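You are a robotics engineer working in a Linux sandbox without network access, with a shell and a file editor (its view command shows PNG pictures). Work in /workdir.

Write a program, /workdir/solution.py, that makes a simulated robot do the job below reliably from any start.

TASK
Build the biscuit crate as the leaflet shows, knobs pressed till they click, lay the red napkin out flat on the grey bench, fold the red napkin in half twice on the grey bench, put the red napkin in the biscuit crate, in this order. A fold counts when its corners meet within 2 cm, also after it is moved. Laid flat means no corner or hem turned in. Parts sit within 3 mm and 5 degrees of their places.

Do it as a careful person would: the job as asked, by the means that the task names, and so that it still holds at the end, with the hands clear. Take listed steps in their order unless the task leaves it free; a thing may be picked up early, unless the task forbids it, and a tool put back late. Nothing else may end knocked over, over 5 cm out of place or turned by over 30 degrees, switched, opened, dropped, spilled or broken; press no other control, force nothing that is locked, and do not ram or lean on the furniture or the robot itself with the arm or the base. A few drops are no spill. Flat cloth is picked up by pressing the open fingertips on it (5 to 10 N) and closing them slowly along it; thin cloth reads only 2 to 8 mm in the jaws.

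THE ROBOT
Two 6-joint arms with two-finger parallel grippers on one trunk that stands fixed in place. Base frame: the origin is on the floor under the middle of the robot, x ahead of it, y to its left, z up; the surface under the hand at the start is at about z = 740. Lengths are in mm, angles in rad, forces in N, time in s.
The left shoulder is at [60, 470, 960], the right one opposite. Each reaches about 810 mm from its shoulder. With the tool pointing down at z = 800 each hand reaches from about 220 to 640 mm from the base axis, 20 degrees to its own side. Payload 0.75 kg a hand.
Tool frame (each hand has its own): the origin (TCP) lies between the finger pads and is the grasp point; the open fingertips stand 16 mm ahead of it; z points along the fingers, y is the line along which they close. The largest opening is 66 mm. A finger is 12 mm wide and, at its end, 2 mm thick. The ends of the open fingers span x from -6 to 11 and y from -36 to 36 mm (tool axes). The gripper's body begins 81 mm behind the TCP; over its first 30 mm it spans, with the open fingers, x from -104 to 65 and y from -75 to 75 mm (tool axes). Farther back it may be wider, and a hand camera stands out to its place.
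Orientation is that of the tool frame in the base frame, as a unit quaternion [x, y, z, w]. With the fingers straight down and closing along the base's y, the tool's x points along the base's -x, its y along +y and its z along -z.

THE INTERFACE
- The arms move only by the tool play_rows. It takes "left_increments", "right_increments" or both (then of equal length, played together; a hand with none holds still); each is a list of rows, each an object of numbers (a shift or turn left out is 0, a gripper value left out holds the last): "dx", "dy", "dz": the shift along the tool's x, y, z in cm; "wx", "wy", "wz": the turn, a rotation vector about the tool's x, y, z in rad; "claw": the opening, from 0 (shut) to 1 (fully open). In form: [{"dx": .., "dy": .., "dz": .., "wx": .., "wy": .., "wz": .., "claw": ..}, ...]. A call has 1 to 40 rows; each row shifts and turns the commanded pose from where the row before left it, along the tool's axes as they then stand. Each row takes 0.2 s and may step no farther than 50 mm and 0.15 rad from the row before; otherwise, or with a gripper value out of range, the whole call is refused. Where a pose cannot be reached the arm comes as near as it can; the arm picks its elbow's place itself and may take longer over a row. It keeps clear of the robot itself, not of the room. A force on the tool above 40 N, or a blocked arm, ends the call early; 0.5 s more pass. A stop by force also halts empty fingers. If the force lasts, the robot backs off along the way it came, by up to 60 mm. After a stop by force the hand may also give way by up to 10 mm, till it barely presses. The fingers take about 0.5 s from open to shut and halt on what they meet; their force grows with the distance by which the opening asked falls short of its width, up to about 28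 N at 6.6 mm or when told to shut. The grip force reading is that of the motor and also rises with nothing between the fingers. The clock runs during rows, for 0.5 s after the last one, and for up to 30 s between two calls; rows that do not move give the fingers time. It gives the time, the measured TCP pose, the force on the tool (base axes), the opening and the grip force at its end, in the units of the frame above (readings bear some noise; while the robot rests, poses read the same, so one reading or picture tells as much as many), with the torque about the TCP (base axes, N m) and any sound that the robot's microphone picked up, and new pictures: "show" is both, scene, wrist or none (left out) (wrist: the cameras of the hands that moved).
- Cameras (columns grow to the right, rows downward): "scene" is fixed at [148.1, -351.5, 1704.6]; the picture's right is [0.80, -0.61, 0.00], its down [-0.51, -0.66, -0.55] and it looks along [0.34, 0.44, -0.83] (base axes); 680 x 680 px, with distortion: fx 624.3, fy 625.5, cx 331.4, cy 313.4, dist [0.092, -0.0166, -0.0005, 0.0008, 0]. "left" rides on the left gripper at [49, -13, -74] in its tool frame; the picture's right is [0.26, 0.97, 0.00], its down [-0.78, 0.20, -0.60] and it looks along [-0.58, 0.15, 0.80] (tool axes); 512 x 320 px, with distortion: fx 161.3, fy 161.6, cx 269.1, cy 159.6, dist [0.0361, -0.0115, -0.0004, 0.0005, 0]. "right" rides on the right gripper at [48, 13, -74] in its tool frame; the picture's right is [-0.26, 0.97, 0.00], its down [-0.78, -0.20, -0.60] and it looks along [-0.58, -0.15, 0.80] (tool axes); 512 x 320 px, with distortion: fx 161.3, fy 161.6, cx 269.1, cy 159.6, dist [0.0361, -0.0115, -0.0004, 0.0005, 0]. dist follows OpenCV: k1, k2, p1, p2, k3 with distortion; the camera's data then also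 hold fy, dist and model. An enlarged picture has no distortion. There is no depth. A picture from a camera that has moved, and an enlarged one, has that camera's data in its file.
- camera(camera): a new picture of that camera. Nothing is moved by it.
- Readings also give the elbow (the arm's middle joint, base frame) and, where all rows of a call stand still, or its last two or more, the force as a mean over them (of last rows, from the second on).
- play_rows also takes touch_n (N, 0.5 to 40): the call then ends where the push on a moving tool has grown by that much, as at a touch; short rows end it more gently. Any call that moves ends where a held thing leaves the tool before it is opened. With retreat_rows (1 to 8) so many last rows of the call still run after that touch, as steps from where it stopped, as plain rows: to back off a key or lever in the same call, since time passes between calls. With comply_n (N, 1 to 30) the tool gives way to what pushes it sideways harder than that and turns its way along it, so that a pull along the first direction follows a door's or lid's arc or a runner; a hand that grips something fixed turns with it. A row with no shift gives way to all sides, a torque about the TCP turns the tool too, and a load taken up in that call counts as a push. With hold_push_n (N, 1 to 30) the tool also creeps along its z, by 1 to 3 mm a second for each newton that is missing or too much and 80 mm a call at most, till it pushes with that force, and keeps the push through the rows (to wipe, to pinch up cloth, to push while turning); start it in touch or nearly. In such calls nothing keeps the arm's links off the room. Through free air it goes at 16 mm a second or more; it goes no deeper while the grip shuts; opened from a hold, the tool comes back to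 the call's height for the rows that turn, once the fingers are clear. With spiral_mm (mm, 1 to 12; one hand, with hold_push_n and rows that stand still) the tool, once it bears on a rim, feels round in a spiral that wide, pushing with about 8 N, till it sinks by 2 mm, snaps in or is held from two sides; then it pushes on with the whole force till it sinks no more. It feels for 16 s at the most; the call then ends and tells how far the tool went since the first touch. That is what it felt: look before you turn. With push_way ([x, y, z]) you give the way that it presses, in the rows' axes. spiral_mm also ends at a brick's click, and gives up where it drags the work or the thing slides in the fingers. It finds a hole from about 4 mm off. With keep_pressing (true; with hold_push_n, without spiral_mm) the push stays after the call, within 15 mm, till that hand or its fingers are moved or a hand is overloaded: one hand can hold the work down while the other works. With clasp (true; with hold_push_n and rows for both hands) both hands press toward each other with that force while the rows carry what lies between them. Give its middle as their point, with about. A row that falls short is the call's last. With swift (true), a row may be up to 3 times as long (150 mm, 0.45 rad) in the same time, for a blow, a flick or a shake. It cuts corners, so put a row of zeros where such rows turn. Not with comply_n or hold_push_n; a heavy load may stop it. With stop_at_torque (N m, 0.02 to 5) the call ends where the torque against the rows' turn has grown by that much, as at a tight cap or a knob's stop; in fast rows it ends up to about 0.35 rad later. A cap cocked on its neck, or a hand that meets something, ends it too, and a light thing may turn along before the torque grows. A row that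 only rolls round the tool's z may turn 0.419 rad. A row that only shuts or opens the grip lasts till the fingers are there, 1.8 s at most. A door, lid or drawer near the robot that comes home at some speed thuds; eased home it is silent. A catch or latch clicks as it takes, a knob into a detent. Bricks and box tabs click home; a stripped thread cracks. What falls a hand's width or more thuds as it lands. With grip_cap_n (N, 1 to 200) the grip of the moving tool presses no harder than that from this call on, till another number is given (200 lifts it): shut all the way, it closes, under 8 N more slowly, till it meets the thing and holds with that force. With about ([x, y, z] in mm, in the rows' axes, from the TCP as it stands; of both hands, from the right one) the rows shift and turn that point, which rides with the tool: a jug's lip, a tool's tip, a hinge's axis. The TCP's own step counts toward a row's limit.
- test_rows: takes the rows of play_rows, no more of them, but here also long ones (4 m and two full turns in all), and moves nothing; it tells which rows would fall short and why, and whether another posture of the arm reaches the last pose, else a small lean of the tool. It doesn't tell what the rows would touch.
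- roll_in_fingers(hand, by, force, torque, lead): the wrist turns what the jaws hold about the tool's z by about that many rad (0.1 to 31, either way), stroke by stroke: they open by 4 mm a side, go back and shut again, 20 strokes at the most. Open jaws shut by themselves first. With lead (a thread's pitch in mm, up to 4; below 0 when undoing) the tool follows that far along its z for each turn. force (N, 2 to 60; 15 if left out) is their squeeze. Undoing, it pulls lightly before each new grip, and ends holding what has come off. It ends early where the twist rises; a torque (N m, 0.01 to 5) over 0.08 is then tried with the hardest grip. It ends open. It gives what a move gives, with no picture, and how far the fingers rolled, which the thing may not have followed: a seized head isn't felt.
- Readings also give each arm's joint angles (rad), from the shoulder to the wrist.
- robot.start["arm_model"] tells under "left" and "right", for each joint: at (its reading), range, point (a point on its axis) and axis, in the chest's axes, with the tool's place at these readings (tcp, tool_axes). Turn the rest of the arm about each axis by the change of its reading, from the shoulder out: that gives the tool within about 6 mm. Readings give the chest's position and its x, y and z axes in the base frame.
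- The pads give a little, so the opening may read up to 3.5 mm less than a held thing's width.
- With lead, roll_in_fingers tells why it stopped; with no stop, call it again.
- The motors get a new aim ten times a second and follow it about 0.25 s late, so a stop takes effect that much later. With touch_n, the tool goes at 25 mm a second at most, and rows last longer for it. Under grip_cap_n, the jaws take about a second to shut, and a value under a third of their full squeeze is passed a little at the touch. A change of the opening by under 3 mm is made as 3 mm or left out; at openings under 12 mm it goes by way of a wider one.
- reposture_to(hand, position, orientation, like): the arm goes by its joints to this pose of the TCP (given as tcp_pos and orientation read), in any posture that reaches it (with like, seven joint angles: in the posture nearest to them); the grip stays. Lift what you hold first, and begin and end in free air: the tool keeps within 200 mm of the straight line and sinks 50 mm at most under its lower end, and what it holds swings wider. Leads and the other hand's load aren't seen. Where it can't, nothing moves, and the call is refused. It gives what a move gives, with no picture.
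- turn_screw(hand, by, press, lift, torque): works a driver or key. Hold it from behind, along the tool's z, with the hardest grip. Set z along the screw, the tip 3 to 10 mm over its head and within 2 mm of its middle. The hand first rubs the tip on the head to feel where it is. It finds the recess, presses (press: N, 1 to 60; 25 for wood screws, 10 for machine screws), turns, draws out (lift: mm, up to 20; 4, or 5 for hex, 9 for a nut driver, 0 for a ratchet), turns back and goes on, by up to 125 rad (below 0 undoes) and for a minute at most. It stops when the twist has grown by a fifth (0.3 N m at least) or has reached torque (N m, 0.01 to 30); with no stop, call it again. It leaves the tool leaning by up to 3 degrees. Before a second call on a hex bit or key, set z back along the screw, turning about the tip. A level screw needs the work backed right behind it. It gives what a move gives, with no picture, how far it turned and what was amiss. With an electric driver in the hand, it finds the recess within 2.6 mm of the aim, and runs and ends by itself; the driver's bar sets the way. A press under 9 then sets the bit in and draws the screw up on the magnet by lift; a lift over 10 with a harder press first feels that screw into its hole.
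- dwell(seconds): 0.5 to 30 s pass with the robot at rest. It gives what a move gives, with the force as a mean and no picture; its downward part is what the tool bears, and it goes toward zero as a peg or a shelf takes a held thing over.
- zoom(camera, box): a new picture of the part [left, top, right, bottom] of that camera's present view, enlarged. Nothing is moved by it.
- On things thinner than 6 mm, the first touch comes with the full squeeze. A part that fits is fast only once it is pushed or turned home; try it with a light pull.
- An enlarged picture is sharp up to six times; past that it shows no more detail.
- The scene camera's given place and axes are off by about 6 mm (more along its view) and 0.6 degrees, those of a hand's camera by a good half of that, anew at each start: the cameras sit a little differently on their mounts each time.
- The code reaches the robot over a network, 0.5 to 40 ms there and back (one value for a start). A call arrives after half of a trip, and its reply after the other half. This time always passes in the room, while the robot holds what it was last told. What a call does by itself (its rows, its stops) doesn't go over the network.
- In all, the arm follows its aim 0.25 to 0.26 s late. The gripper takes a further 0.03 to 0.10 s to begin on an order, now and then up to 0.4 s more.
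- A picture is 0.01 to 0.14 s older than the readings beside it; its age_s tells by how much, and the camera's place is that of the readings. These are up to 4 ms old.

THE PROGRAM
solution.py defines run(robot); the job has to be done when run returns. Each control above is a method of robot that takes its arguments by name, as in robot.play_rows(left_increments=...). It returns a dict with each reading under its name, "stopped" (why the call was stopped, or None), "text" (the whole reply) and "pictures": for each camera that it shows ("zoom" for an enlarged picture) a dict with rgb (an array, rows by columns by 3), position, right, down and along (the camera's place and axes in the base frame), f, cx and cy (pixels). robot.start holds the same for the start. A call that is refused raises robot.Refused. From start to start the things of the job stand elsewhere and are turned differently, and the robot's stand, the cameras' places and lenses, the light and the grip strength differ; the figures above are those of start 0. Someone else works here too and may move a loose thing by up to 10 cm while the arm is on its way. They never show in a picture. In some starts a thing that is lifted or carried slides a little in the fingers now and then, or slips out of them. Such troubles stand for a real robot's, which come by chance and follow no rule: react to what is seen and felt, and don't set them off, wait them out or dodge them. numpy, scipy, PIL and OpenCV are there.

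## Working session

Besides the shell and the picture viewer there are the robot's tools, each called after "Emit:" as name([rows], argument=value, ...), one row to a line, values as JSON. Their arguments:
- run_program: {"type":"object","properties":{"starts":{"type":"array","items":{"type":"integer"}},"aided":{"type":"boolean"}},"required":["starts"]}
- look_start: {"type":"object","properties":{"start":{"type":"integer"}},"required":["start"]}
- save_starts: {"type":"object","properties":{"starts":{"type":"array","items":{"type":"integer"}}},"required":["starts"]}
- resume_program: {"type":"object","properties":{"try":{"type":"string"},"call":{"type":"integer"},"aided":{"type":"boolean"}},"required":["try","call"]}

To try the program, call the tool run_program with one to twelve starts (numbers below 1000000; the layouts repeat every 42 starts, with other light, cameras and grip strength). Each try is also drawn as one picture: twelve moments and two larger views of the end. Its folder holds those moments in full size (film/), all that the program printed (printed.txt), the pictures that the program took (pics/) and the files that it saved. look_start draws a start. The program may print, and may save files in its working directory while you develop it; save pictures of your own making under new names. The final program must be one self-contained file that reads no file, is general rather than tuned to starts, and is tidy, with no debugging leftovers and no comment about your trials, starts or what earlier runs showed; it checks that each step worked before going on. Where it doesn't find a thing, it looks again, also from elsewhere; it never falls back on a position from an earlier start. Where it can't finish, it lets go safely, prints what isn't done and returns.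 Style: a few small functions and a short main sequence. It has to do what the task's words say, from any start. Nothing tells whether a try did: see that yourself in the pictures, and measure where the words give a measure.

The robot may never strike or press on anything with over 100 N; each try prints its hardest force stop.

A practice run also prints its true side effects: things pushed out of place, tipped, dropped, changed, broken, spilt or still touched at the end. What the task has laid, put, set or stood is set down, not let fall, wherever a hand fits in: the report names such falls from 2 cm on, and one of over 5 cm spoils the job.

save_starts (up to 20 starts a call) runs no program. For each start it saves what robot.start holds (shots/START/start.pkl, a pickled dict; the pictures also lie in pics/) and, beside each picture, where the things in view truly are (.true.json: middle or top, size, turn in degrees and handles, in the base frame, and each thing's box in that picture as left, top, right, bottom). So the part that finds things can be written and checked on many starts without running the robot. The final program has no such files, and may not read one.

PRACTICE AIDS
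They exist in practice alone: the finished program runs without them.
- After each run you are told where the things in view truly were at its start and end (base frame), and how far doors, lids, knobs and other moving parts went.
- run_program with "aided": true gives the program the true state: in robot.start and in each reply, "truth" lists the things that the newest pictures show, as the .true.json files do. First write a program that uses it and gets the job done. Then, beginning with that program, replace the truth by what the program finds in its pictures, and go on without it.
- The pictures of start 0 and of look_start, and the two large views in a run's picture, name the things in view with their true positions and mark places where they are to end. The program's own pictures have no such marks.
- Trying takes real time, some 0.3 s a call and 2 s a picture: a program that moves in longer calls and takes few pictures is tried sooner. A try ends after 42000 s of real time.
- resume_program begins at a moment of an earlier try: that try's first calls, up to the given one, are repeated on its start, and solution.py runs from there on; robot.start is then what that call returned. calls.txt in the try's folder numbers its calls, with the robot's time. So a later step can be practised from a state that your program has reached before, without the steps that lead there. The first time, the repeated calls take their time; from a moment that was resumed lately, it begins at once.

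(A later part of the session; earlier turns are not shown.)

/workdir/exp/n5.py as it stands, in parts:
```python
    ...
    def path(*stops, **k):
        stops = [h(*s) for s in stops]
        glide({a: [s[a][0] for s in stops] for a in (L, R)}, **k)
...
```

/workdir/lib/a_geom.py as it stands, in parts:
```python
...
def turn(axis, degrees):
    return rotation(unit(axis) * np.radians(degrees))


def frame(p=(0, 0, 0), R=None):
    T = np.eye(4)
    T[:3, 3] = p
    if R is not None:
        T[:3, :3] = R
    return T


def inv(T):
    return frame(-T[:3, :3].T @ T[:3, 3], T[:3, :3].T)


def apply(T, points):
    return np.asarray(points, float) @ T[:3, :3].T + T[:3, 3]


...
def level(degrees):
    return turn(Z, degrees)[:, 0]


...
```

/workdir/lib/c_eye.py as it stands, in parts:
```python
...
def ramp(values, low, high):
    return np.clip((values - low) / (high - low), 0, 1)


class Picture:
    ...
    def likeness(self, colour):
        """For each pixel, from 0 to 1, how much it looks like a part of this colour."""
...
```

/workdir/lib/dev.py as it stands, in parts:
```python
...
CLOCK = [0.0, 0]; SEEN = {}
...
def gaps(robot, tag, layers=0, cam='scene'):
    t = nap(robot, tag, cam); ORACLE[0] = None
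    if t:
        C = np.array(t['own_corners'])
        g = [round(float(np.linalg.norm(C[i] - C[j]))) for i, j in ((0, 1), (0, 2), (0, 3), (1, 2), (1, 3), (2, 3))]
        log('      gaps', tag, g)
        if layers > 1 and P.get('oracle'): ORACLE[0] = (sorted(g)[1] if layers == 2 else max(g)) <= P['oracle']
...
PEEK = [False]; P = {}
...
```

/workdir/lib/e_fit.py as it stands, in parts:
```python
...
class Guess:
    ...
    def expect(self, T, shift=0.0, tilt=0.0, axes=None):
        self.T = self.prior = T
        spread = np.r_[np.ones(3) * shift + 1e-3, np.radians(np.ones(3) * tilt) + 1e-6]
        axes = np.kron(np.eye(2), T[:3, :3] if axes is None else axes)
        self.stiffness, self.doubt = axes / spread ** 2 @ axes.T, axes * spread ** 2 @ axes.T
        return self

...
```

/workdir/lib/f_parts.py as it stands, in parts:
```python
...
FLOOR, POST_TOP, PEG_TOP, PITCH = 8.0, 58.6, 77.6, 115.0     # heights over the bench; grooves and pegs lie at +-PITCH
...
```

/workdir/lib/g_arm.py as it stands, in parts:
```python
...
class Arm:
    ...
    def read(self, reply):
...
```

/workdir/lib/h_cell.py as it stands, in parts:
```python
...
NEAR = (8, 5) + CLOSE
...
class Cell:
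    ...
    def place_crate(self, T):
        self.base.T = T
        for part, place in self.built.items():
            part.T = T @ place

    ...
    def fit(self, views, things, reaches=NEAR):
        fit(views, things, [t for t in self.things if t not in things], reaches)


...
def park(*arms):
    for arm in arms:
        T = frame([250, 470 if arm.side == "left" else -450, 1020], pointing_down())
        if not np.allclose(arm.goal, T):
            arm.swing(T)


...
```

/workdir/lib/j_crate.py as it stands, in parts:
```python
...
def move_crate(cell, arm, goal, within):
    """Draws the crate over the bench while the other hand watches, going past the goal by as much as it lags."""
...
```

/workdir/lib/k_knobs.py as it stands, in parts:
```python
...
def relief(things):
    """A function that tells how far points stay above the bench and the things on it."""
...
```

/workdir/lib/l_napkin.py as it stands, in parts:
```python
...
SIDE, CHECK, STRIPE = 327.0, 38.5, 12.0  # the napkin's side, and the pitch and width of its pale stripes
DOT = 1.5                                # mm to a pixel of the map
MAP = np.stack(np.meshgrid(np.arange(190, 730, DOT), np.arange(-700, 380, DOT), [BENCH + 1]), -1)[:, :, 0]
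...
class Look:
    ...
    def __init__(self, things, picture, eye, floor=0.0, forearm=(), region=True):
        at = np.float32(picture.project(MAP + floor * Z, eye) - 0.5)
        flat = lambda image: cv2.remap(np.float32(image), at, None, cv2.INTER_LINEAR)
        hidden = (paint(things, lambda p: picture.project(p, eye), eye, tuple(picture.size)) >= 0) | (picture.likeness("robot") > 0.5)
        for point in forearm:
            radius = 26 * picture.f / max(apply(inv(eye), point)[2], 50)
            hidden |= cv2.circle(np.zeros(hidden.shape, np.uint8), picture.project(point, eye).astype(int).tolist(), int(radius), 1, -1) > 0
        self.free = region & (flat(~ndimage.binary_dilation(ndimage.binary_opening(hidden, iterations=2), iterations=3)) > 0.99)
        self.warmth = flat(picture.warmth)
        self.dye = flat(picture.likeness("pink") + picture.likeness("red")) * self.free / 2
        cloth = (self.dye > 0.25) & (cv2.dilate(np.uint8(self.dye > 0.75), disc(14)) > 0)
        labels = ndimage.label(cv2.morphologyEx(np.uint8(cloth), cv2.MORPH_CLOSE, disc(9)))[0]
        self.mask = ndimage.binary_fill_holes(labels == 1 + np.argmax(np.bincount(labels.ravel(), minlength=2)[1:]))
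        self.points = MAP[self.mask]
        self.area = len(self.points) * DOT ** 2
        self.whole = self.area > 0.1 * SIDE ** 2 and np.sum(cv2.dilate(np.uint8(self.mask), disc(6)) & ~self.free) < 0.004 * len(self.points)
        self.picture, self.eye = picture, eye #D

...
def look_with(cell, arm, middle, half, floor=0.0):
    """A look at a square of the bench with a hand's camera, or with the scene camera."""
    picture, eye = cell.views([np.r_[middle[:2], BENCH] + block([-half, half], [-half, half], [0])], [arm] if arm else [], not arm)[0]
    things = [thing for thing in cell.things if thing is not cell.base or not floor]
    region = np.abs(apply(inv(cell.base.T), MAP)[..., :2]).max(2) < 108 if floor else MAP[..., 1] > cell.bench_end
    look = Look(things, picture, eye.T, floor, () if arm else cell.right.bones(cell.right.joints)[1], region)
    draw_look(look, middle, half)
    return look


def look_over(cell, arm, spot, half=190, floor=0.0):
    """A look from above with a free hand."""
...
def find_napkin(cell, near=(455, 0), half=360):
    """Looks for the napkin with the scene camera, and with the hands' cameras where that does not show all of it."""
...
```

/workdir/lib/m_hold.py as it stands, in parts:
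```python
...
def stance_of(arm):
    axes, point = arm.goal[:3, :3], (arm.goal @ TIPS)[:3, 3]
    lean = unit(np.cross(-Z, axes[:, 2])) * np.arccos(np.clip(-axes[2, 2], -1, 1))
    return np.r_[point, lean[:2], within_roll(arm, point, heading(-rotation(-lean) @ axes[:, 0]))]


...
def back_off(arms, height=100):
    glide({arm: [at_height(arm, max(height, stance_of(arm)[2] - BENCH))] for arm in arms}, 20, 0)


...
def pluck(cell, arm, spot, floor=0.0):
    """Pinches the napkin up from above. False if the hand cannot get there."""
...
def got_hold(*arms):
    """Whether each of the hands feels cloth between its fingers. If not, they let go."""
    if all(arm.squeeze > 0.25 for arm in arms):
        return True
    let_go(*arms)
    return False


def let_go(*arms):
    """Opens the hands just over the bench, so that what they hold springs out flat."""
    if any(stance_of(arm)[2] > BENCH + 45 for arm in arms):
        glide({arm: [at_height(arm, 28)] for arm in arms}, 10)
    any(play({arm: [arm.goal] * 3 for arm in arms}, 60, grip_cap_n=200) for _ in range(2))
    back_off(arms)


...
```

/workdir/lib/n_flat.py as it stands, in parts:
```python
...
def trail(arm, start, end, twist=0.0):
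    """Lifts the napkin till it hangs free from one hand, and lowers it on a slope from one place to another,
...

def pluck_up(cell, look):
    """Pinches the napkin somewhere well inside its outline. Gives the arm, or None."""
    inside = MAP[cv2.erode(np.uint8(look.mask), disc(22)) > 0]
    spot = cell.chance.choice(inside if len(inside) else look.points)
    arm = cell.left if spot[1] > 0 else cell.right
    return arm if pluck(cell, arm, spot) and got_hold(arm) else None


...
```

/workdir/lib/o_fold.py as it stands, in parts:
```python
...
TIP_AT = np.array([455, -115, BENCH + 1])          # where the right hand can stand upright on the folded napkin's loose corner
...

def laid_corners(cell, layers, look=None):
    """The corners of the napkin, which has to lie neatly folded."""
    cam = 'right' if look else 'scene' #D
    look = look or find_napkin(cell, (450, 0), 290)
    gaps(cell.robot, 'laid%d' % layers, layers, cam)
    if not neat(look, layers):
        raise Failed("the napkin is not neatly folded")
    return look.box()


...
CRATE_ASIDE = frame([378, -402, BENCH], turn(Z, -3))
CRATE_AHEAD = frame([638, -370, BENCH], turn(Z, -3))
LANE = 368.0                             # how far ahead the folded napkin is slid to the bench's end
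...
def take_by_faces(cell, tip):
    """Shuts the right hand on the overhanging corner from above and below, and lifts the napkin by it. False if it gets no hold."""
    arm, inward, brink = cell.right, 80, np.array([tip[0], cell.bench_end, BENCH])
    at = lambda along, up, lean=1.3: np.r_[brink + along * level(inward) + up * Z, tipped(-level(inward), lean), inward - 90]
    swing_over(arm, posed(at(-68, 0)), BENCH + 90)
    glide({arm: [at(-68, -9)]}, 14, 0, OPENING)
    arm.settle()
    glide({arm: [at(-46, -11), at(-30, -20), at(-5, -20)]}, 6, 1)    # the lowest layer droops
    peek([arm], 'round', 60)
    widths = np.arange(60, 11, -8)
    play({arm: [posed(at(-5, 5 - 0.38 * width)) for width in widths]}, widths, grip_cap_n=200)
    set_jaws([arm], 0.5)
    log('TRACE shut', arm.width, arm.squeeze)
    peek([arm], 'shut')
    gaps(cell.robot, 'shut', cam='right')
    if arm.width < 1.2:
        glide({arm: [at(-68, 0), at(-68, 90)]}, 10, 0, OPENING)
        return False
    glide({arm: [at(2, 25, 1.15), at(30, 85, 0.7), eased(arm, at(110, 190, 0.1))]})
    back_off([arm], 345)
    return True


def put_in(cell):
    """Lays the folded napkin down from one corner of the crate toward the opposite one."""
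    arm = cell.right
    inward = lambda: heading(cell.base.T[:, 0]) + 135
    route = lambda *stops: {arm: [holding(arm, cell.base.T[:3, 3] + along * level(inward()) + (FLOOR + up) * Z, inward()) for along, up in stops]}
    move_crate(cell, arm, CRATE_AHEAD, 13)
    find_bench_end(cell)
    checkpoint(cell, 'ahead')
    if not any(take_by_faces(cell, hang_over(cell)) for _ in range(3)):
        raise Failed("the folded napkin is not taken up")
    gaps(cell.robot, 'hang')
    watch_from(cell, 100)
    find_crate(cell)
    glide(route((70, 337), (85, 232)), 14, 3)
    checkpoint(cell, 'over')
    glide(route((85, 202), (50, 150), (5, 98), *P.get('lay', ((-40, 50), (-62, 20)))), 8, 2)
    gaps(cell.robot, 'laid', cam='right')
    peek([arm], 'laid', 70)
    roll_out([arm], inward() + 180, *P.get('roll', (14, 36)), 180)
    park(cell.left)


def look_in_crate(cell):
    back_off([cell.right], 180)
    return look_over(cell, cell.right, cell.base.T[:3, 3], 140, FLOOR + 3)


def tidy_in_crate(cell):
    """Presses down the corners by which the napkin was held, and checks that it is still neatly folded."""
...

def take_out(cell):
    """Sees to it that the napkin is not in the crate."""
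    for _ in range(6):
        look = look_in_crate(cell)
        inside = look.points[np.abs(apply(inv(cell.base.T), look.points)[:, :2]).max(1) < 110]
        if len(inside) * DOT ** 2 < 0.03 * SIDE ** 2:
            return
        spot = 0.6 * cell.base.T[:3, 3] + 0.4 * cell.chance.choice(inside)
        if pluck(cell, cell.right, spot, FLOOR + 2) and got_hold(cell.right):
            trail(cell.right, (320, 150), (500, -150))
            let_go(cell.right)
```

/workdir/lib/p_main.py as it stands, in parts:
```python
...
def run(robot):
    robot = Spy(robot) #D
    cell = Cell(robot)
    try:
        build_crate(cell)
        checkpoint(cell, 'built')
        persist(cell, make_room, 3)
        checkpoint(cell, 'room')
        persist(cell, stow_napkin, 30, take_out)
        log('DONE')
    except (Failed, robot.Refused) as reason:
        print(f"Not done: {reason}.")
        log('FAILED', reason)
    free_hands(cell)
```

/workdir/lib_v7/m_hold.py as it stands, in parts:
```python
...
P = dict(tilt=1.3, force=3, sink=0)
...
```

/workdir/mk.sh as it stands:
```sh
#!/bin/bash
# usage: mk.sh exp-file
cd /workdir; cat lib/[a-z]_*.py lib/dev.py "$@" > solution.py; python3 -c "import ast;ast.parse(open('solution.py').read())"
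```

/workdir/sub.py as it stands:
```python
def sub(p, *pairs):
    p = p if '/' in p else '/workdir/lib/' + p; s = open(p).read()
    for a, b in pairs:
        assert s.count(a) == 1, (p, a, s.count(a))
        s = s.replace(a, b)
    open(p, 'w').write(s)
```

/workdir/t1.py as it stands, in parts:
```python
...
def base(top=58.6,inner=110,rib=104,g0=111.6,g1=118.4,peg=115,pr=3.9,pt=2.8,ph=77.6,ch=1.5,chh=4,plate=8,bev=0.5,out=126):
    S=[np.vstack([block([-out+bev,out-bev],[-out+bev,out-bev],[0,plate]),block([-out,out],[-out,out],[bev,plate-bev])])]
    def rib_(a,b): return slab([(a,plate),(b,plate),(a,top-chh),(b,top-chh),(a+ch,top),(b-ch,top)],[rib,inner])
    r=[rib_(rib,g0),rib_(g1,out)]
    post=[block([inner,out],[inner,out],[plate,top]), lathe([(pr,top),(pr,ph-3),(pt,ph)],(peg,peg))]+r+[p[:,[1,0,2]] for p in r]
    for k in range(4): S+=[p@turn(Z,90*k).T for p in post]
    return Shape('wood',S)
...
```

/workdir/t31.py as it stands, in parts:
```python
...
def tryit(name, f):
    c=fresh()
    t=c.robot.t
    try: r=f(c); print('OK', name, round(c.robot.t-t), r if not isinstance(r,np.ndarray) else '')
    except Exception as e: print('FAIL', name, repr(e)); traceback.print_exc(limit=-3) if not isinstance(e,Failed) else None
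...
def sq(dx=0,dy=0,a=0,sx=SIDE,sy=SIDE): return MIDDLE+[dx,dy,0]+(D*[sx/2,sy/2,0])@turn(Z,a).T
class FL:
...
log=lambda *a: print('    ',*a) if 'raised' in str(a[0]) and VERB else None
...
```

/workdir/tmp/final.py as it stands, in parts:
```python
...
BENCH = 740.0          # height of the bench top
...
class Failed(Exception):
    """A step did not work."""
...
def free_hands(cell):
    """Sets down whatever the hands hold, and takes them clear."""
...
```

```bash
cd /workdir && cat > tmp/e.py <<'E'
import sys; sys.path.insert(0,'/workdir')
from sub import sub
sub('lib/o_fold.py',
("*P.get('lay', ((-40, 50), (-62, 20))))", "(-40, 50), (-62, 20))"),
("*P.get('roll', (14, 36))", "14, 36"),
('''def take_out(cell):
    """Sees to it that the napkin is not in the crate."""
    for _ in range(6):
        look = look_in_crate(cell)
        inside = look.points[np.abs(apply(inv(cell.base.T), look.points)[:, :2]).max(1) < 110]
        if len(inside) * DOT ** 2 < 0.03 * SIDE ** 2:
            return
        spot = 0.6 * cell.base.T[:3, 3] + 0.4 * cell.chance.choice(inside)
        if pluck(cell, cell.right, spot, FLOOR + 2) and got_hold(cell.right):
            trail(cell.right, (320, 150), (500, -150))
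            let_go(cell.right)
''','''def start_over(cell):
    """Fetches the napkin back, out of the crate or from the bench's end, and moves the crate aside again."""
    for _ in range(8 * (cell.base.T[0, 3] > CRATE_ASIDE[0, 3] + 40)):
        look, floor = look_in_crate(cell), FLOOR + 2
        if look.area < 0.03 * SIDE ** 2:
            look, floor = find_napkin(cell, (430, -250)), 0
            if look.points[:, 1].min() > -235:
                break
        cell.room_over = relief(cell.things)
        arm = pluck_up(cell, look, floor)
        if arm:
            back_off([arm], 200)
            trail(arm, (330, 150), (500, -100))
            let_go(arm)
    move_crate(cell, cell.right, CRATE_ASIDE, 13)
'''))
sub('lib/n_flat.py',("def pluck_up(cell, look):","def pluck_up(cell, look, floor=0.0):"),("pluck(cell, arm, spot) and","pluck(cell, arm, spot, floor) and"))
sub('lib/p_main.py',("30, take_out","30, start_over"))
sub('lib/l_napkin.py',
('''        self.dye = flat(picture.likeness("pink") + picture.likeness("red")) * self.free / 2
''','''        wooden = ramp(picture.warmth - picture.redness, 0.11, 0.18) if floor else 0
        self.dye = flat((picture.likeness("pink") + picture.likeness("red")) * (1 - wooden)) * self.free / 2
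'''),
('''    things = [thing for thing in cell.things if thing is not cell.base or not floor]
''','''    if floor:
        cell.fit([(picture, eye)], [cell.base.expect(cell.base.T, (8, 8, 0), (0, 0, 3))], (12,) + NEAR)
        cell.place_crate(cell.base.T if cell.base.share > 0.3 else cell.base.prior)
        log('   crate in look', cell.base.share)
    things = [thing for thing in cell.things if thing is not cell.base or not floor]
'''))
E
python3 tmp/e.py; cat t31.py | head -60; cat lib/g_arm.py
```

```text
exec(open('mock.py').read())
import glob, traceback
def tryit(name, f):
    c=fresh()
    t=c.robot.t
    try: r=f(c); print('OK', name, round(c.robot.t-t), r if not isinstance(r,np.ndarray) else '')
    except Exception as e: print('FAIL', name, repr(e)); traceback.print_exc(limit=-3) if not isinstance(e,Failed) else None
D=np.array([[-1,-1,0],[1,-1,0],[1,1,0],[-1,1,0]])
def sq(dx=0,dy=0,a=0,sx=SIDE,sy=SIDE): return MIDDLE+[dx,dy,0]+(D*[sx/2,sy/2,0])@turn(Z,a).T
class FL:
    dye=np.zeros(MAP.shape[:2]); free=dye; area=1e6
    def __init__(s,hem): s.hem=hem
    def edge(s,p,i): return p
    def box(s): return s.hem
log=lambda *a: print('    ',*a) if 'raised' in str(a[0]) and VERB else None
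VERB=0
look_with=lambda cell,arm,middle,half,floor=0: FL(sq(378-450,-402,0,166,166))


# ---------------------------------------------------------------- arms

UPPER, FOREARM, HAND, ELBOW_OFFSET = 305.85, 300.0, 199.8, 0.196
FLANGE = np.array([[0.0, 0, 1], [0, 1, 0], [-1, 0, 0]])
LIMITS = np.array([[-2.9, 2.9], [-1.7, 1.19], [0.5, 2.9], [-2.9, 2.9], [-1.65, 2.05], [-2.9, 2.9]])
SLACK = 10.0
EASY = np.array([0, 0, 0, 0, 1.0, 0])
STIFFNESS = np.array([200, 200, 200, 60, 60, 60]) * 1e3      # N mm / rad
HAND_BOXES = (((-26, 26), (-79, 79), (-98, -70)), ((20, 69), (-35, 35), (-95, -64)),      # the hand's body in tool axes, with a margin
              ((-122, -22), (-28, 28), (-140, -88)), ((-45, 45), (-45, 45), (-250, -98)))
HAND_CORNERS = np.vstack([block(*box) for box in HAND_BOXES])
HAND_BALLS = np.array([[-87, 0, -116, 41], [-2, -26, -75, 62], [-2, 26, -75, 62], [41, 0, -86, 36], [0, 0, -172, 53]])


def links(q):
    """Elbow, wrist and tool pose at the joint angles q, from the shoulder."""
    waist = rotation(q[0] * Z)
    fore = waist @ rotation((q[1] + q[2] - np.pi / 2) * Y) @ rotation(q[3] * X)
    R = fore @ rotation(q[4] * Y) @ rotation(q[5] * X) @ FLANGE
    elbow = UPPER * waist @ [np.sin(q[1] + ELBOW_OFFSET), 0, np.cos(q[1] + ELBOW_OFFSET)]
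    wrist = elbow + FOREARM * fore[:, 0]
    return elbow, wrist, frame(wrist + HAND * R[:, 2], R)


def angles(T, near):
    """Joint angles for a tool pose (from the shoulder), the wrist's as near as can be to `near`."""
    w = T[:3, 3] - HAND * T[:3, 2]
    span = np.linalg.norm(w)
    bend = np.arccos(np.clip((span ** 2 - UPPER ** 2 - FOREARM ** 2) / (2 * UPPER * FOREARM), -1, 1))
    q = [np.arctan2(w[1], w[0]),
         np.arccos(w[2] / span) - np.arctan2(FOREARM * np.sin(bend), UPPER + FOREARM * np.cos(bend)) - ELBOW_OFFSET,
         bend + ELBOW_OFFSET]
    rest = (rotation(q[0] * Z) @ rotation((q[1] + q[2] - np.pi / 2) * Y)).T @ T[:3, :3] @ FLANGE.T
    a, b, c = np.arctan2(rest[1, 0], -rest[2, 0]), np.arccos(np.clip(rest[0, 0], -1, 1)), np.arctan2(rest[0, 1], rest[0, 2])
    wrists = [near[3:] + wrap(np.array(v) - near[3:], 2 * np.pi) for v in ((a, b, c), (a + np.pi, -b, c + np.pi))]
    return np.r_[q, min(wrists, key=lambda v: np.abs(v - near[3:]) @ [1, 1, 0.3])]


def off_trunk(q):
    """How far the hand, as balls (middle and radius), stays from the trunk and from the foot of its arm."""
    x, y, z = apply(links(q)[2], HAND_BALLS[:, :3]).T
    outside = (x - 109, z + 135), (np.hypot(x, y) - 103, z + 81), (np.hypot(x, y) - 74, z + 37)
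    return (np.linalg.norm(np.maximum(outside, 0), axis=1) - HAND_BALLS[:, 3]).min()


def between_hands(A, B):
    """How far two hands, as balls, stay from each other."""
    a, b = (apply(T, HAND_BALLS[:, :3]) for T in (A, B))
    return (np.linalg.norm(a[:, None] - b, axis=-1) - HAND_BALLS[:, 3] - HAND_BALLS[:, 3:]).min()


def lags(q):
    """How far friction and weight hold each joint back while its reading rises, and while it falls."""
    lifting = 0.65 + 0.004 * np.hypot(*links(q)[1][:2])
    return np.radians([[-0.12, 0.25, 0.0, -0.15, -0.25, -0.15], [0.12, lifting, 0.7, 0.15, 0.25, 0.15]])


def line(start, *stops, step=25.0):
    """Poses along straight lines from the start through the stops."""
    path = [start]
    for T in stops:
        A, d = path[-1], gap(path[-1], T)
        n = int(np.ceil(max(np.linalg.norm(d[:3]) / step, np.linalg.norm(d[3:]) / min(0.1, step / 150), 0.5)))
        path += [nudged(A, d * (i + 1) / n) for i in range(n)]
    return path[1:]


def stop_in(reply):
    """Why a call ended early, if it did."""
    return reply["stopped"] or ("out of reach" if "out of reach" in reply["text"] else None)


class Arm:
    """One arm. pose is where the tool truly is, goal where it was last sent, aim what the motors were told for that."""

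    def __init__(self, robot, side):
        self.robot, self.side, self.camera = robot, side, Camera(robot, side)
        self.signs = np.array([-1, 1, 1, -1, 1, -1]) if side == "left" else np.ones(6)
        self.shoulder = np.add(robot.start["chest position"], robot.start["arm_model"][side]["point"][1])
        self.errors = np.zeros(15)       # of the joints' zeros, of the shoulder's place, and of the camera's mount
        self.sightings, self.clicks = [], 0
        self.read(robot.start)
        self.goal, self.q, self.aim, self.way = self.pose, self.joints, self.told(self.joints), np.ones(6)
        self.at, self.trim = self.joints, np.zeros(6)
        self.inner = 1                   # which finger, by the tool's y, is on the side of the cloth that the hand holds
        self.wall = 618.0                # the room's left wall lies beyond this
        self.mount = inv(self.aim) @ self.camera.first.eye

    def read(self, reply):
        get = lambda name: np.array(reply[f"{self.side}_{name}"], float)
        told = frame(get("tcp_pos") - self.shoulder, Rotation.from_quat(get("orientation")).as_matrix())
        self.joints = angles(told, np.delete(get("joint angles"), 2) * self.signs)
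        self.width, self.squeeze = float(get("width")), float(get("grasp_force"))
        self.force = get("wrist_force") #D
        self.stopped, self.clock = stop_in(reply), reply["clock"]
        self.clicks += any(line.startswith("heard") and ("snap" in line or "click" in line) for line in reply["text"].splitlines())

    @property
    def pose(self):
        return self.forward(self.joints, self.errors)

    def bones(self, q):
        """Points along the upper arm, the forearm and the hand."""
        elbow, wrist, tool = links(q)
        return np.linspace([0 * Z, elbow, wrist], [elbow, wrist, tool[:3, 3]], 16, axis=1) + self.shoulder

    def told(self, q):
        return shifted(links(q)[2], self.shoulder)

    def forward(self, q, errors):
        return shifted(links(q + errors[:6])[2], self.shoulder + errors[6:9])

    def posture(self, T, near=EASY, slack=0.0):
        """The joint readings at which the tool truly is at T; None where it is out of reach.
        Plans keep a margin, of which a move may use some (slack, mm) for its corrections."""
        q = angles(shifted(T, -self.shoulder - self.errors[6:9]), near) - self.errors[:6]
        x, y, z = apply(T, HAND_CORNERS).T
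        by_shelf, by_leaflet = (x > 550) & (y < -540 - slack), (y > -190) & (z < 1020) & (x > 655 + slack + 0.45 * (z - BENCH))
        clear = y.max() < self.wall + slack and not np.any(by_shelf | by_leaflet)
        within = np.all(np.abs(q - LIMITS.mean(1)) < np.ptp(LIMITS, axis=1) / 2 + 0.012 * slack)
        return q if clear and within and (x.min() > 220 or off_trunk(q) > 6 - 2 * slack) else None

    def postures(self, path, q, slack=0.0):
        """The joint readings along a path that begins next to q; None where the arm cannot follow it."""
        found = [q]
        for T in path:
            found.append(self.posture(T, found[-1], slack))
            if found[-1] is None or np.abs(found[-1] - found[-2]).max() > 0.6:
                return None
        return found[1:]

    # the camera on the hand

    def joints_of(self, picture):
        return angles(shifted(picture.eye @ inv(self.mount), -self.shoulder), self.joints)

    def eye(self, q, errors=None):
        errors = self.errors if errors is None else errors
        return self.forward(q, errors) @ nudged(self.mount, errors[9:])

    def learn(self, q, eye):
        """Takes in where the camera was found to be at these joint readings, and works out the arm's errors anew."""
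        noise = eye.doubt + np.diag(np.repeat([0.3, 0.001], 3)) ** 2
        self.sightings.append((q, eye.T, np.linalg.cholesky(np.linalg.inv(noise)).T))
        usual = np.r_[np.radians([1, 0.7, 0.7, 3, 3, 3]), 5, 5, 3, 4, 4, 4, np.radians([0.35] * 3)]
        misses = lambda x: np.concatenate([x] + [w @ gap(self.eye(q, x * usual), T) for q, T, w in self.sightings])
        self.errors = least_squares(misses, self.errors / usual, loss="soft_l1", f_scale=3).x * usual

    # moving

    def aim_for(self, q, lead=True):
        """What to tell the motors for these readings."""
        if lead:
            moves = np.abs(q - self.at) > 0.0015
            self.way, self.at = np.where(moves, np.sign(q - self.at), self.way), np.where(moves, q, self.at)
        self.q = q
        return self.told(q - np.where(self.way > 0, *lags(q)) + self.trim)

    def aims(self, path, lead):
        postures = self.postures(path, self.q, SLACK)
        if postures is None:
            raise Failed(f"the {self.side} arm cannot reach {path[-1][:3, 3].round()}")
        return [self.aim] + [self.aim_for(q, lead) for q in postures]

    def took(self, reply, path, aims):
        """Notes a reply. After a stop the aim is about where the tool is."""
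        self.read(reply)
        self.goal, self.aim = path[-1], aims[-1]
        if self.stopped:
            self.goal, self.q, self.aim, self.trim = self.pose, self.joints, self.told(self.joints - lags(self.joints).mean(0)), np.zeros(6)
        self.at = np.where(np.abs(self.joints - self.at) > 0.009, self.joints, self.at)

    def play(self, path, width=None, lead=True, **options):
        return play({self: path}, width, lead, **options)

    def move(self, *stops, step=25.0, rest=0, **options):
        path = line(self.goal, *stops, step=step)
        return self.play(path + path[-1:] * rest, **options)

    def grip(self, width, rows=3, **options):
        self.play([self.goal] * rows, width, **options)

    def settle(self):
        """Reads the arm anew, and from now on allows for what its joints have fallen short by."""
        self.read(self.robot.dwell(seconds=0.5))
        self.trim += 0.5 * np.clip(self.q - self.joints, -0.008, 0.008)

    def relax(self, rows=2):
        """Stops pushing on whatever the tool touches."""
        self.play(line(self.goal, self.pose, step=6) + [self.pose] * rows, lead=False)

    def leaning(self, force):
        """The aim at which the tool, which rests on something, pushes on it with this force."""
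        slopes = np.array([gap(links(self.q)[2], links(self.q + 1e-4 * d)[2])[:3] / 1e-4 for d in np.eye(6)])
        self.trim = slopes @ force / STIFFNESS
        return self.aim_for(self.q, False)

    def lean_on(self, force):
        aims = [self.aim] + line(self.aim, self.leaning(force), step=2.5)
        return send({self: [self.goal]}, {self: aims + aims[-1:]})

    def rise(self, height, step=25.0):
        """Goes straight up as far as the arm can, and the rest of the way by raising its upper arm."""
        path = [self.goal] + line(self.goal, shifted(self.goal, max(height - self.goal[2, 3], 0) * Z), step=step)
        while len(path) > 1 and self.postures(path, self.q, SLACK) is None:
            path.pop()
        q = (self.postures(path, self.q, SLACK) or [self.q])[-1]
        while path[-1][2, 3] < height - 3 and q[1] > LIMITS[1, 0]:
            q = q - [0, step / 600, 0, 0, 0, 0]
            path.append(self.forward(q, self.errors))
        self.play(path[1:] or path)

    def off_wall(self, T, q):
        """A pose next to T with room for the hand to turn, and its posture; None if T has that room."""
        short = max(T[1, 3], (T[:3, 3] - HAND * T[:3, 2])[1]) + 135 - self.wall
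        postures = self.postures(line(T, shifted(T, -short * Y)), q) if short > 0 else None
        return postures and (shifted(T, -short * Y), postures[-1])

    def swing(self, T, q=None):
        """Goes to T by the joints, through free air."""
        q = self.posture(T) if q is None else q
        if q is None:
            raise Failed(f"the {self.side} arm cannot reach {T[:3, 3].round()}")
        leaving, coming = self.off_wall(self.goal, self.q), self.off_wall(T, q)
        if leaving:
            self.move(leaving[0])
        self.reposture(*(coming or (T, q)))
        if coming:
            self.move(T)

    def raised(self, q):
        """The present posture and another, with the upper arm raised so far that no part of the hand dips on the way between them."""
        ends = np.array([self.q, q])
        tips = np.array([apply(self.told(end), TIP * Z)[2] for end in ends])
        floor = min(*tips, BENCH + 165) - 18
        for _ in range(10):
            lowest = min(apply(self.told(between), np.vstack([HAND_CORNERS, TIP * Z]))[:, 2].min() for between in np.linspace(*ends, 9))
            higher = ends - np.outer(tips < floor + 90, [0, 0.025, 0, 0, 0, 0])
            if lowest > floor or any(self.posture(self.forward(end, self.errors), end, SLACK) is None for end in higher):
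                break
            ends = higher
        return ends

    def reposture(self, T, q):
        """One move by the joints. Where the robot finds no way at once, the wrist is turned high over the bench."""
        first, last = self.raised(q)
        if (first - self.q).any() or (last - q).any(): log('   raised', self.side, 100 * (self.q - first)[1], 100 * (q - last)[1]) #D
        high = lambda posture: np.r_[0.6 * self.signs[0], -0.1, 1.9, posture[3:]]
        self.by_rows(first)
        if not (self.by_joints(last) or self.by_joints(high(first)) and self.by_rows(high(last)) and self.by_joints(last)):
            raise Failed(f"the {self.side} arm finds no way to {T[:3, 3].round()}")
        if not self.stopped:
            self.by_rows(q)

    def by_rows(self, q):
        count = int(np.ceil(np.abs(q - self.q) @ [20, 20, 15, 6, 9, 4]))
        return not count or self.play([self.forward(between, self.errors) for between in np.linspace(self.q, q, count + 1)[1:]])

    def by_joints(self, q):
        before, self.trim = (self.q, self.at, self.way), np.zeros(6)
        T, aim = self.forward(q, self.errors), self.aim_for(q)
        try:
            self.took(self.robot.reposture_to(
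                hand=self.side, position=aim[:3, 3].tolist(), orientation=Rotation.from_matrix(aim[:3, :3]).as_quat().tolist(),
                like=np.insert(q * self.signs, 2, 0).tolist()), [T], [aim])
        except self.robot.Refused as reason:
            log('   REFUSED swing', self.side, self.joints, q, str(reason)[:90])
            self.q, self.at, self.way = before
            return False
        return True


def play(paths, width=None, lead=True, **options):
    """Plays a path for one arm, or equally long ones for both. True if it ran to its end."""
    return send(paths, {arm: arm.aims(path, lead) for arm, path in paths.items()}, width, **options)


def send(paths, aims, width=None, jaws=None, **options):
    count = len(next(iter(aims.values()))) - 1
    rows = {arm: [] for arm in paths}
    for i, opening in enumerate(np.broadcast_to(width, count)):
        steps = {arm: gap(poses[i], poses[i + 1]) for arm, poses in aims.items()}
        parts = int(max(max(np.linalg.norm(d[:3]) / 48, np.linalg.norm(d[3:]) / 0.145) for d in steps.values())) + 1
        for (arm, d), k in itertools.product(steps.items(), range(parts)):
            axes = nudged(aims[arm][i], d * k / parts)[:3, :3]
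            row = dict(zip(("dx", "dy", "dz", "wx", "wy", "wz"), (np.r_[d[:3] @ axes / 10, d[3:] @ axes] / parts).round(7).tolist()))
            rows[arm].append(row if opening is None or jaws is not None and arm not in jaws else dict(row, claw=float(opening) / OPENING))
    first = next(iter(paths))
    for i in range(0, len(rows[first]), 40):
        reply = first.robot.play_rows(**{arm.side + "_increments": rows[arm][i:i + 40] for arm in paths}, **options)
        if stop_in(reply):
            break
    for arm, path in paths.items():
        arm.took(reply, path, aims[arm])
    return not stop_in(reply)
```

```bash
cd /workdir && cat > t41.py <<'E'
exec(open('t31.py').read())
find_crate=lambda c: None
def ahead(c): c.place_crate(CRATE_AHEAD); c.room_over=relief(c.things); return c
tryit('ahead', lambda c: move_crate(c,c.right,CRATE_AHEAD,13))
tryit('back', lambda c: move_crate(ahead(c),c.right,CRATE_ASIDE,13))
def packet(tip,inw): 
    return np.array([tip+165*level(inw+45),tip,tip+165*level(inw-45),tip+233*level(inw)])
for end in (-580,-570,-515,-525):
    def go(c):
        ahead(c); c.bench_end=end
        seq=[packet(TIP_AT+[-20,-30,0],115),packet(np.array([LANE,-405,741]),90),packet(np.array([LANE,end-36,741]),90)]
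        globals()['laid_corners']=lambda *a: seq.pop(0)
        return hang_over(c)
    tryit(('hang',end),go)
    for x in (-25,-10,0,10,25):
        def go(c):
            ahead(c); c.bench_end=end; globals()['set_jaws']=lambda *a: None
            r=take_by_faces(c,np.array([LANE+x,end-36,741.])); return r
        tryit(('take',end,x),go)
def find_bench_end(c): look_over(c,c.right,(LANE,-510),170); c.bench_end=-574
hang_over=lambda c:np.array([LANE,-610,741.])
neat=lambda *a: True
for d in itertools.product((-13,13),(-13,13),(-8,8)):
    look_with=lambda cell,arm,middle,half,floor=0: FL(sq(cell.base.T[0,3]-450+5,cell.base.T[1,3]-12,0,170,170))
    def go(c):
        c.place_crate(frame(CRATE_AHEAD[:3,3]+[.99*d[0],.99*d[1],0],turn(Z,-3+d[2]))); put_in(c); s=stance_of(c.right); tidy_in_crate(c); return s.round(2).tolist()
    tryit(('put',d),go)
got_hold=lambda *a: True
class PL:
    def __init__(s,mid,area=27000):
        s.mask=np.abs(MAP[...,:2]-mid).max(2)<83; s.points=MAP[s.mask]; s.area=area
for k in range(6):
    def go(c):
        ahead(c); c.chance=np.random.default_rng(k); n=[0]
        t0=trail
        def lic(c): back_off([c.right],180); look_over(c,c.right,c.base.T[:3,3],140,FLOOR+3); return PL((638,-375),27000*(k<4 and not n[0]))
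        def tr(*a): t0(*a); n[0]+=1
        globals().update(look_in_crate=lic, find_napkin=lambda c,near: (park(*c.arms),PL((450,0) if n[0] else (368,-490)))[1], trail=tr)
        try: start_over(c)
        finally: globals().update(trail=t0)
        return n
    tryit(('over',k),go)
E
python3 t41.py 2>&1 | cut -c1-200 | grep -v "^OK ('take" | head -50
```

```text
OK ahead 22 None
OK back 22 None
OK ('hang', -580) 45 
OK ('hang', -570) 44 
OK ('hang', -515) 43 
OK ('hang', -525) 43 
FAIL ('put', (-13, -13, -8)) Failed('the right arm cannot reach [ 687. -461.  762.]')
OK ('put', (-13, -13, 8)) 73 [696.26, -443.07, 920.0, 0.03, -0.54, 50.0]
OK ('put', (-13, 13, -8)) 74 [677.39, -434.99, 920.0, 0.03, -0.42, 34.0]
OK ('put', (-13, 13, 8)) 73 [696.31, -417.37, 920.0, 0.06, -0.54, 50.0]
FAIL ('put', (13, -13, -8)) Failed('the right arm cannot reach [ 713. -461.  762.]')
OK ('put', (13, -13, 8)) 73 [721.2, -442.86, 920.0, 0.04, -0.66, 50.0]
OK ('put', (13, 13, -8)) 74 [702.75, -434.9, 920.0, 0.05, -0.54, 34.0]
OK ('put', (13, 13, 8)) 73 [720.82, -417.08, 920.0, 0.07, -0.66, 50.0]
OK ('over', 0) 68 [1]
OK ('over', 1) 69 [1]
OK ('over', 2) 68 [1]
OK ('over', 3) 68 [1]
OK ('over', 4) 68 [1]
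OK ('over', 5) 68 [1]
```

```bash
cd /workdir && cat > tmp/e.py <<'E'
import sys; sys.path.insert(0,'/workdir')
from sub import sub
sub('lib/o_fold.py',("frame([638, -370, BENCH], turn(Z, -3))","frame([640, -366, BENCH])"))
sub('lib/dev.py',("        C = np.array(t['own_corners'])\n","        C = np.array(t['own_corners']); C[:, 2] = np.maximum(C[:, 2], 740)\n"))
E
python3 tmp/e.py; python3 t41.py 2>&1 | cut -c1-200 | grep  "FAIL" | head -50
cat > exp/full.py <<'E'


PATIENCE = 2000.0; P['oracle'] = 24; PEEK[0] = False
_build = build_crate
def build_crate(cell):
    try: _build(cell)
    except (Failed, cell.robot.Refused) as e:
        log('BUILD FAILED', e); print('BUILD FAILED', e); free_hands(cell)
def peeking(f):
    def g(*a):
        PEEK[0] = True
        try: return f(*a)
        finally: PEEK[0] = False
    return g
lay_double, fold_again, press_fold, put_in = map(peeking, (lay_double, fold_again, press_fold, put_in))
_tidy = tidy_in_crate
def tidy_in_crate(cell):
    peeking(_tidy)(cell)
    log('STOWED'); print('stowed', CLOCK)
    if CLOCK[0] < PATIENCE - 450: raise Failed('once more')
E
./mk.sh exp/full.py; python3 -m pyflakes solution.py 2>/dev/null | head; python3 strip.py tmp/final.py; cp -r lib lib_v19; cat lr.sh lg.sh
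```

```text
2446 lines; left over: ['log(', 'log(']
d=$(ls -dt runs/*/ | head -1); date -u; echo $d; grep -v "TRUTH${1:+\|$1}" $d/log.txt | sed 's/the held thing left the tool.*/left/' | cut -c1-200
#!/bin/bash
# lg.sh dir 'exclude regex'
grep -vE "cal |plan|edges|errors|CHECKP${2:+|$2}" $1/log.txt | sed 's/play_rows stopped in//; s/; the commanded.*//; s/(the readings are from after the stop)//; s/np.float64//g; s/np.int64//g; s/array//g; s/\(\.[0-9]\)[0-9]\{4,\}/\1/g' | cut -c1-160
```

```bash
cd /workdir && grep -n "log(" tmp/final.py
```

```text
100:        logs = np.log(self.smooth / np.float32(white) + 4)
1208:    for _, place in sorted(spots, key=lambda spot: abs(np.log(spot[0] / 480))):
```

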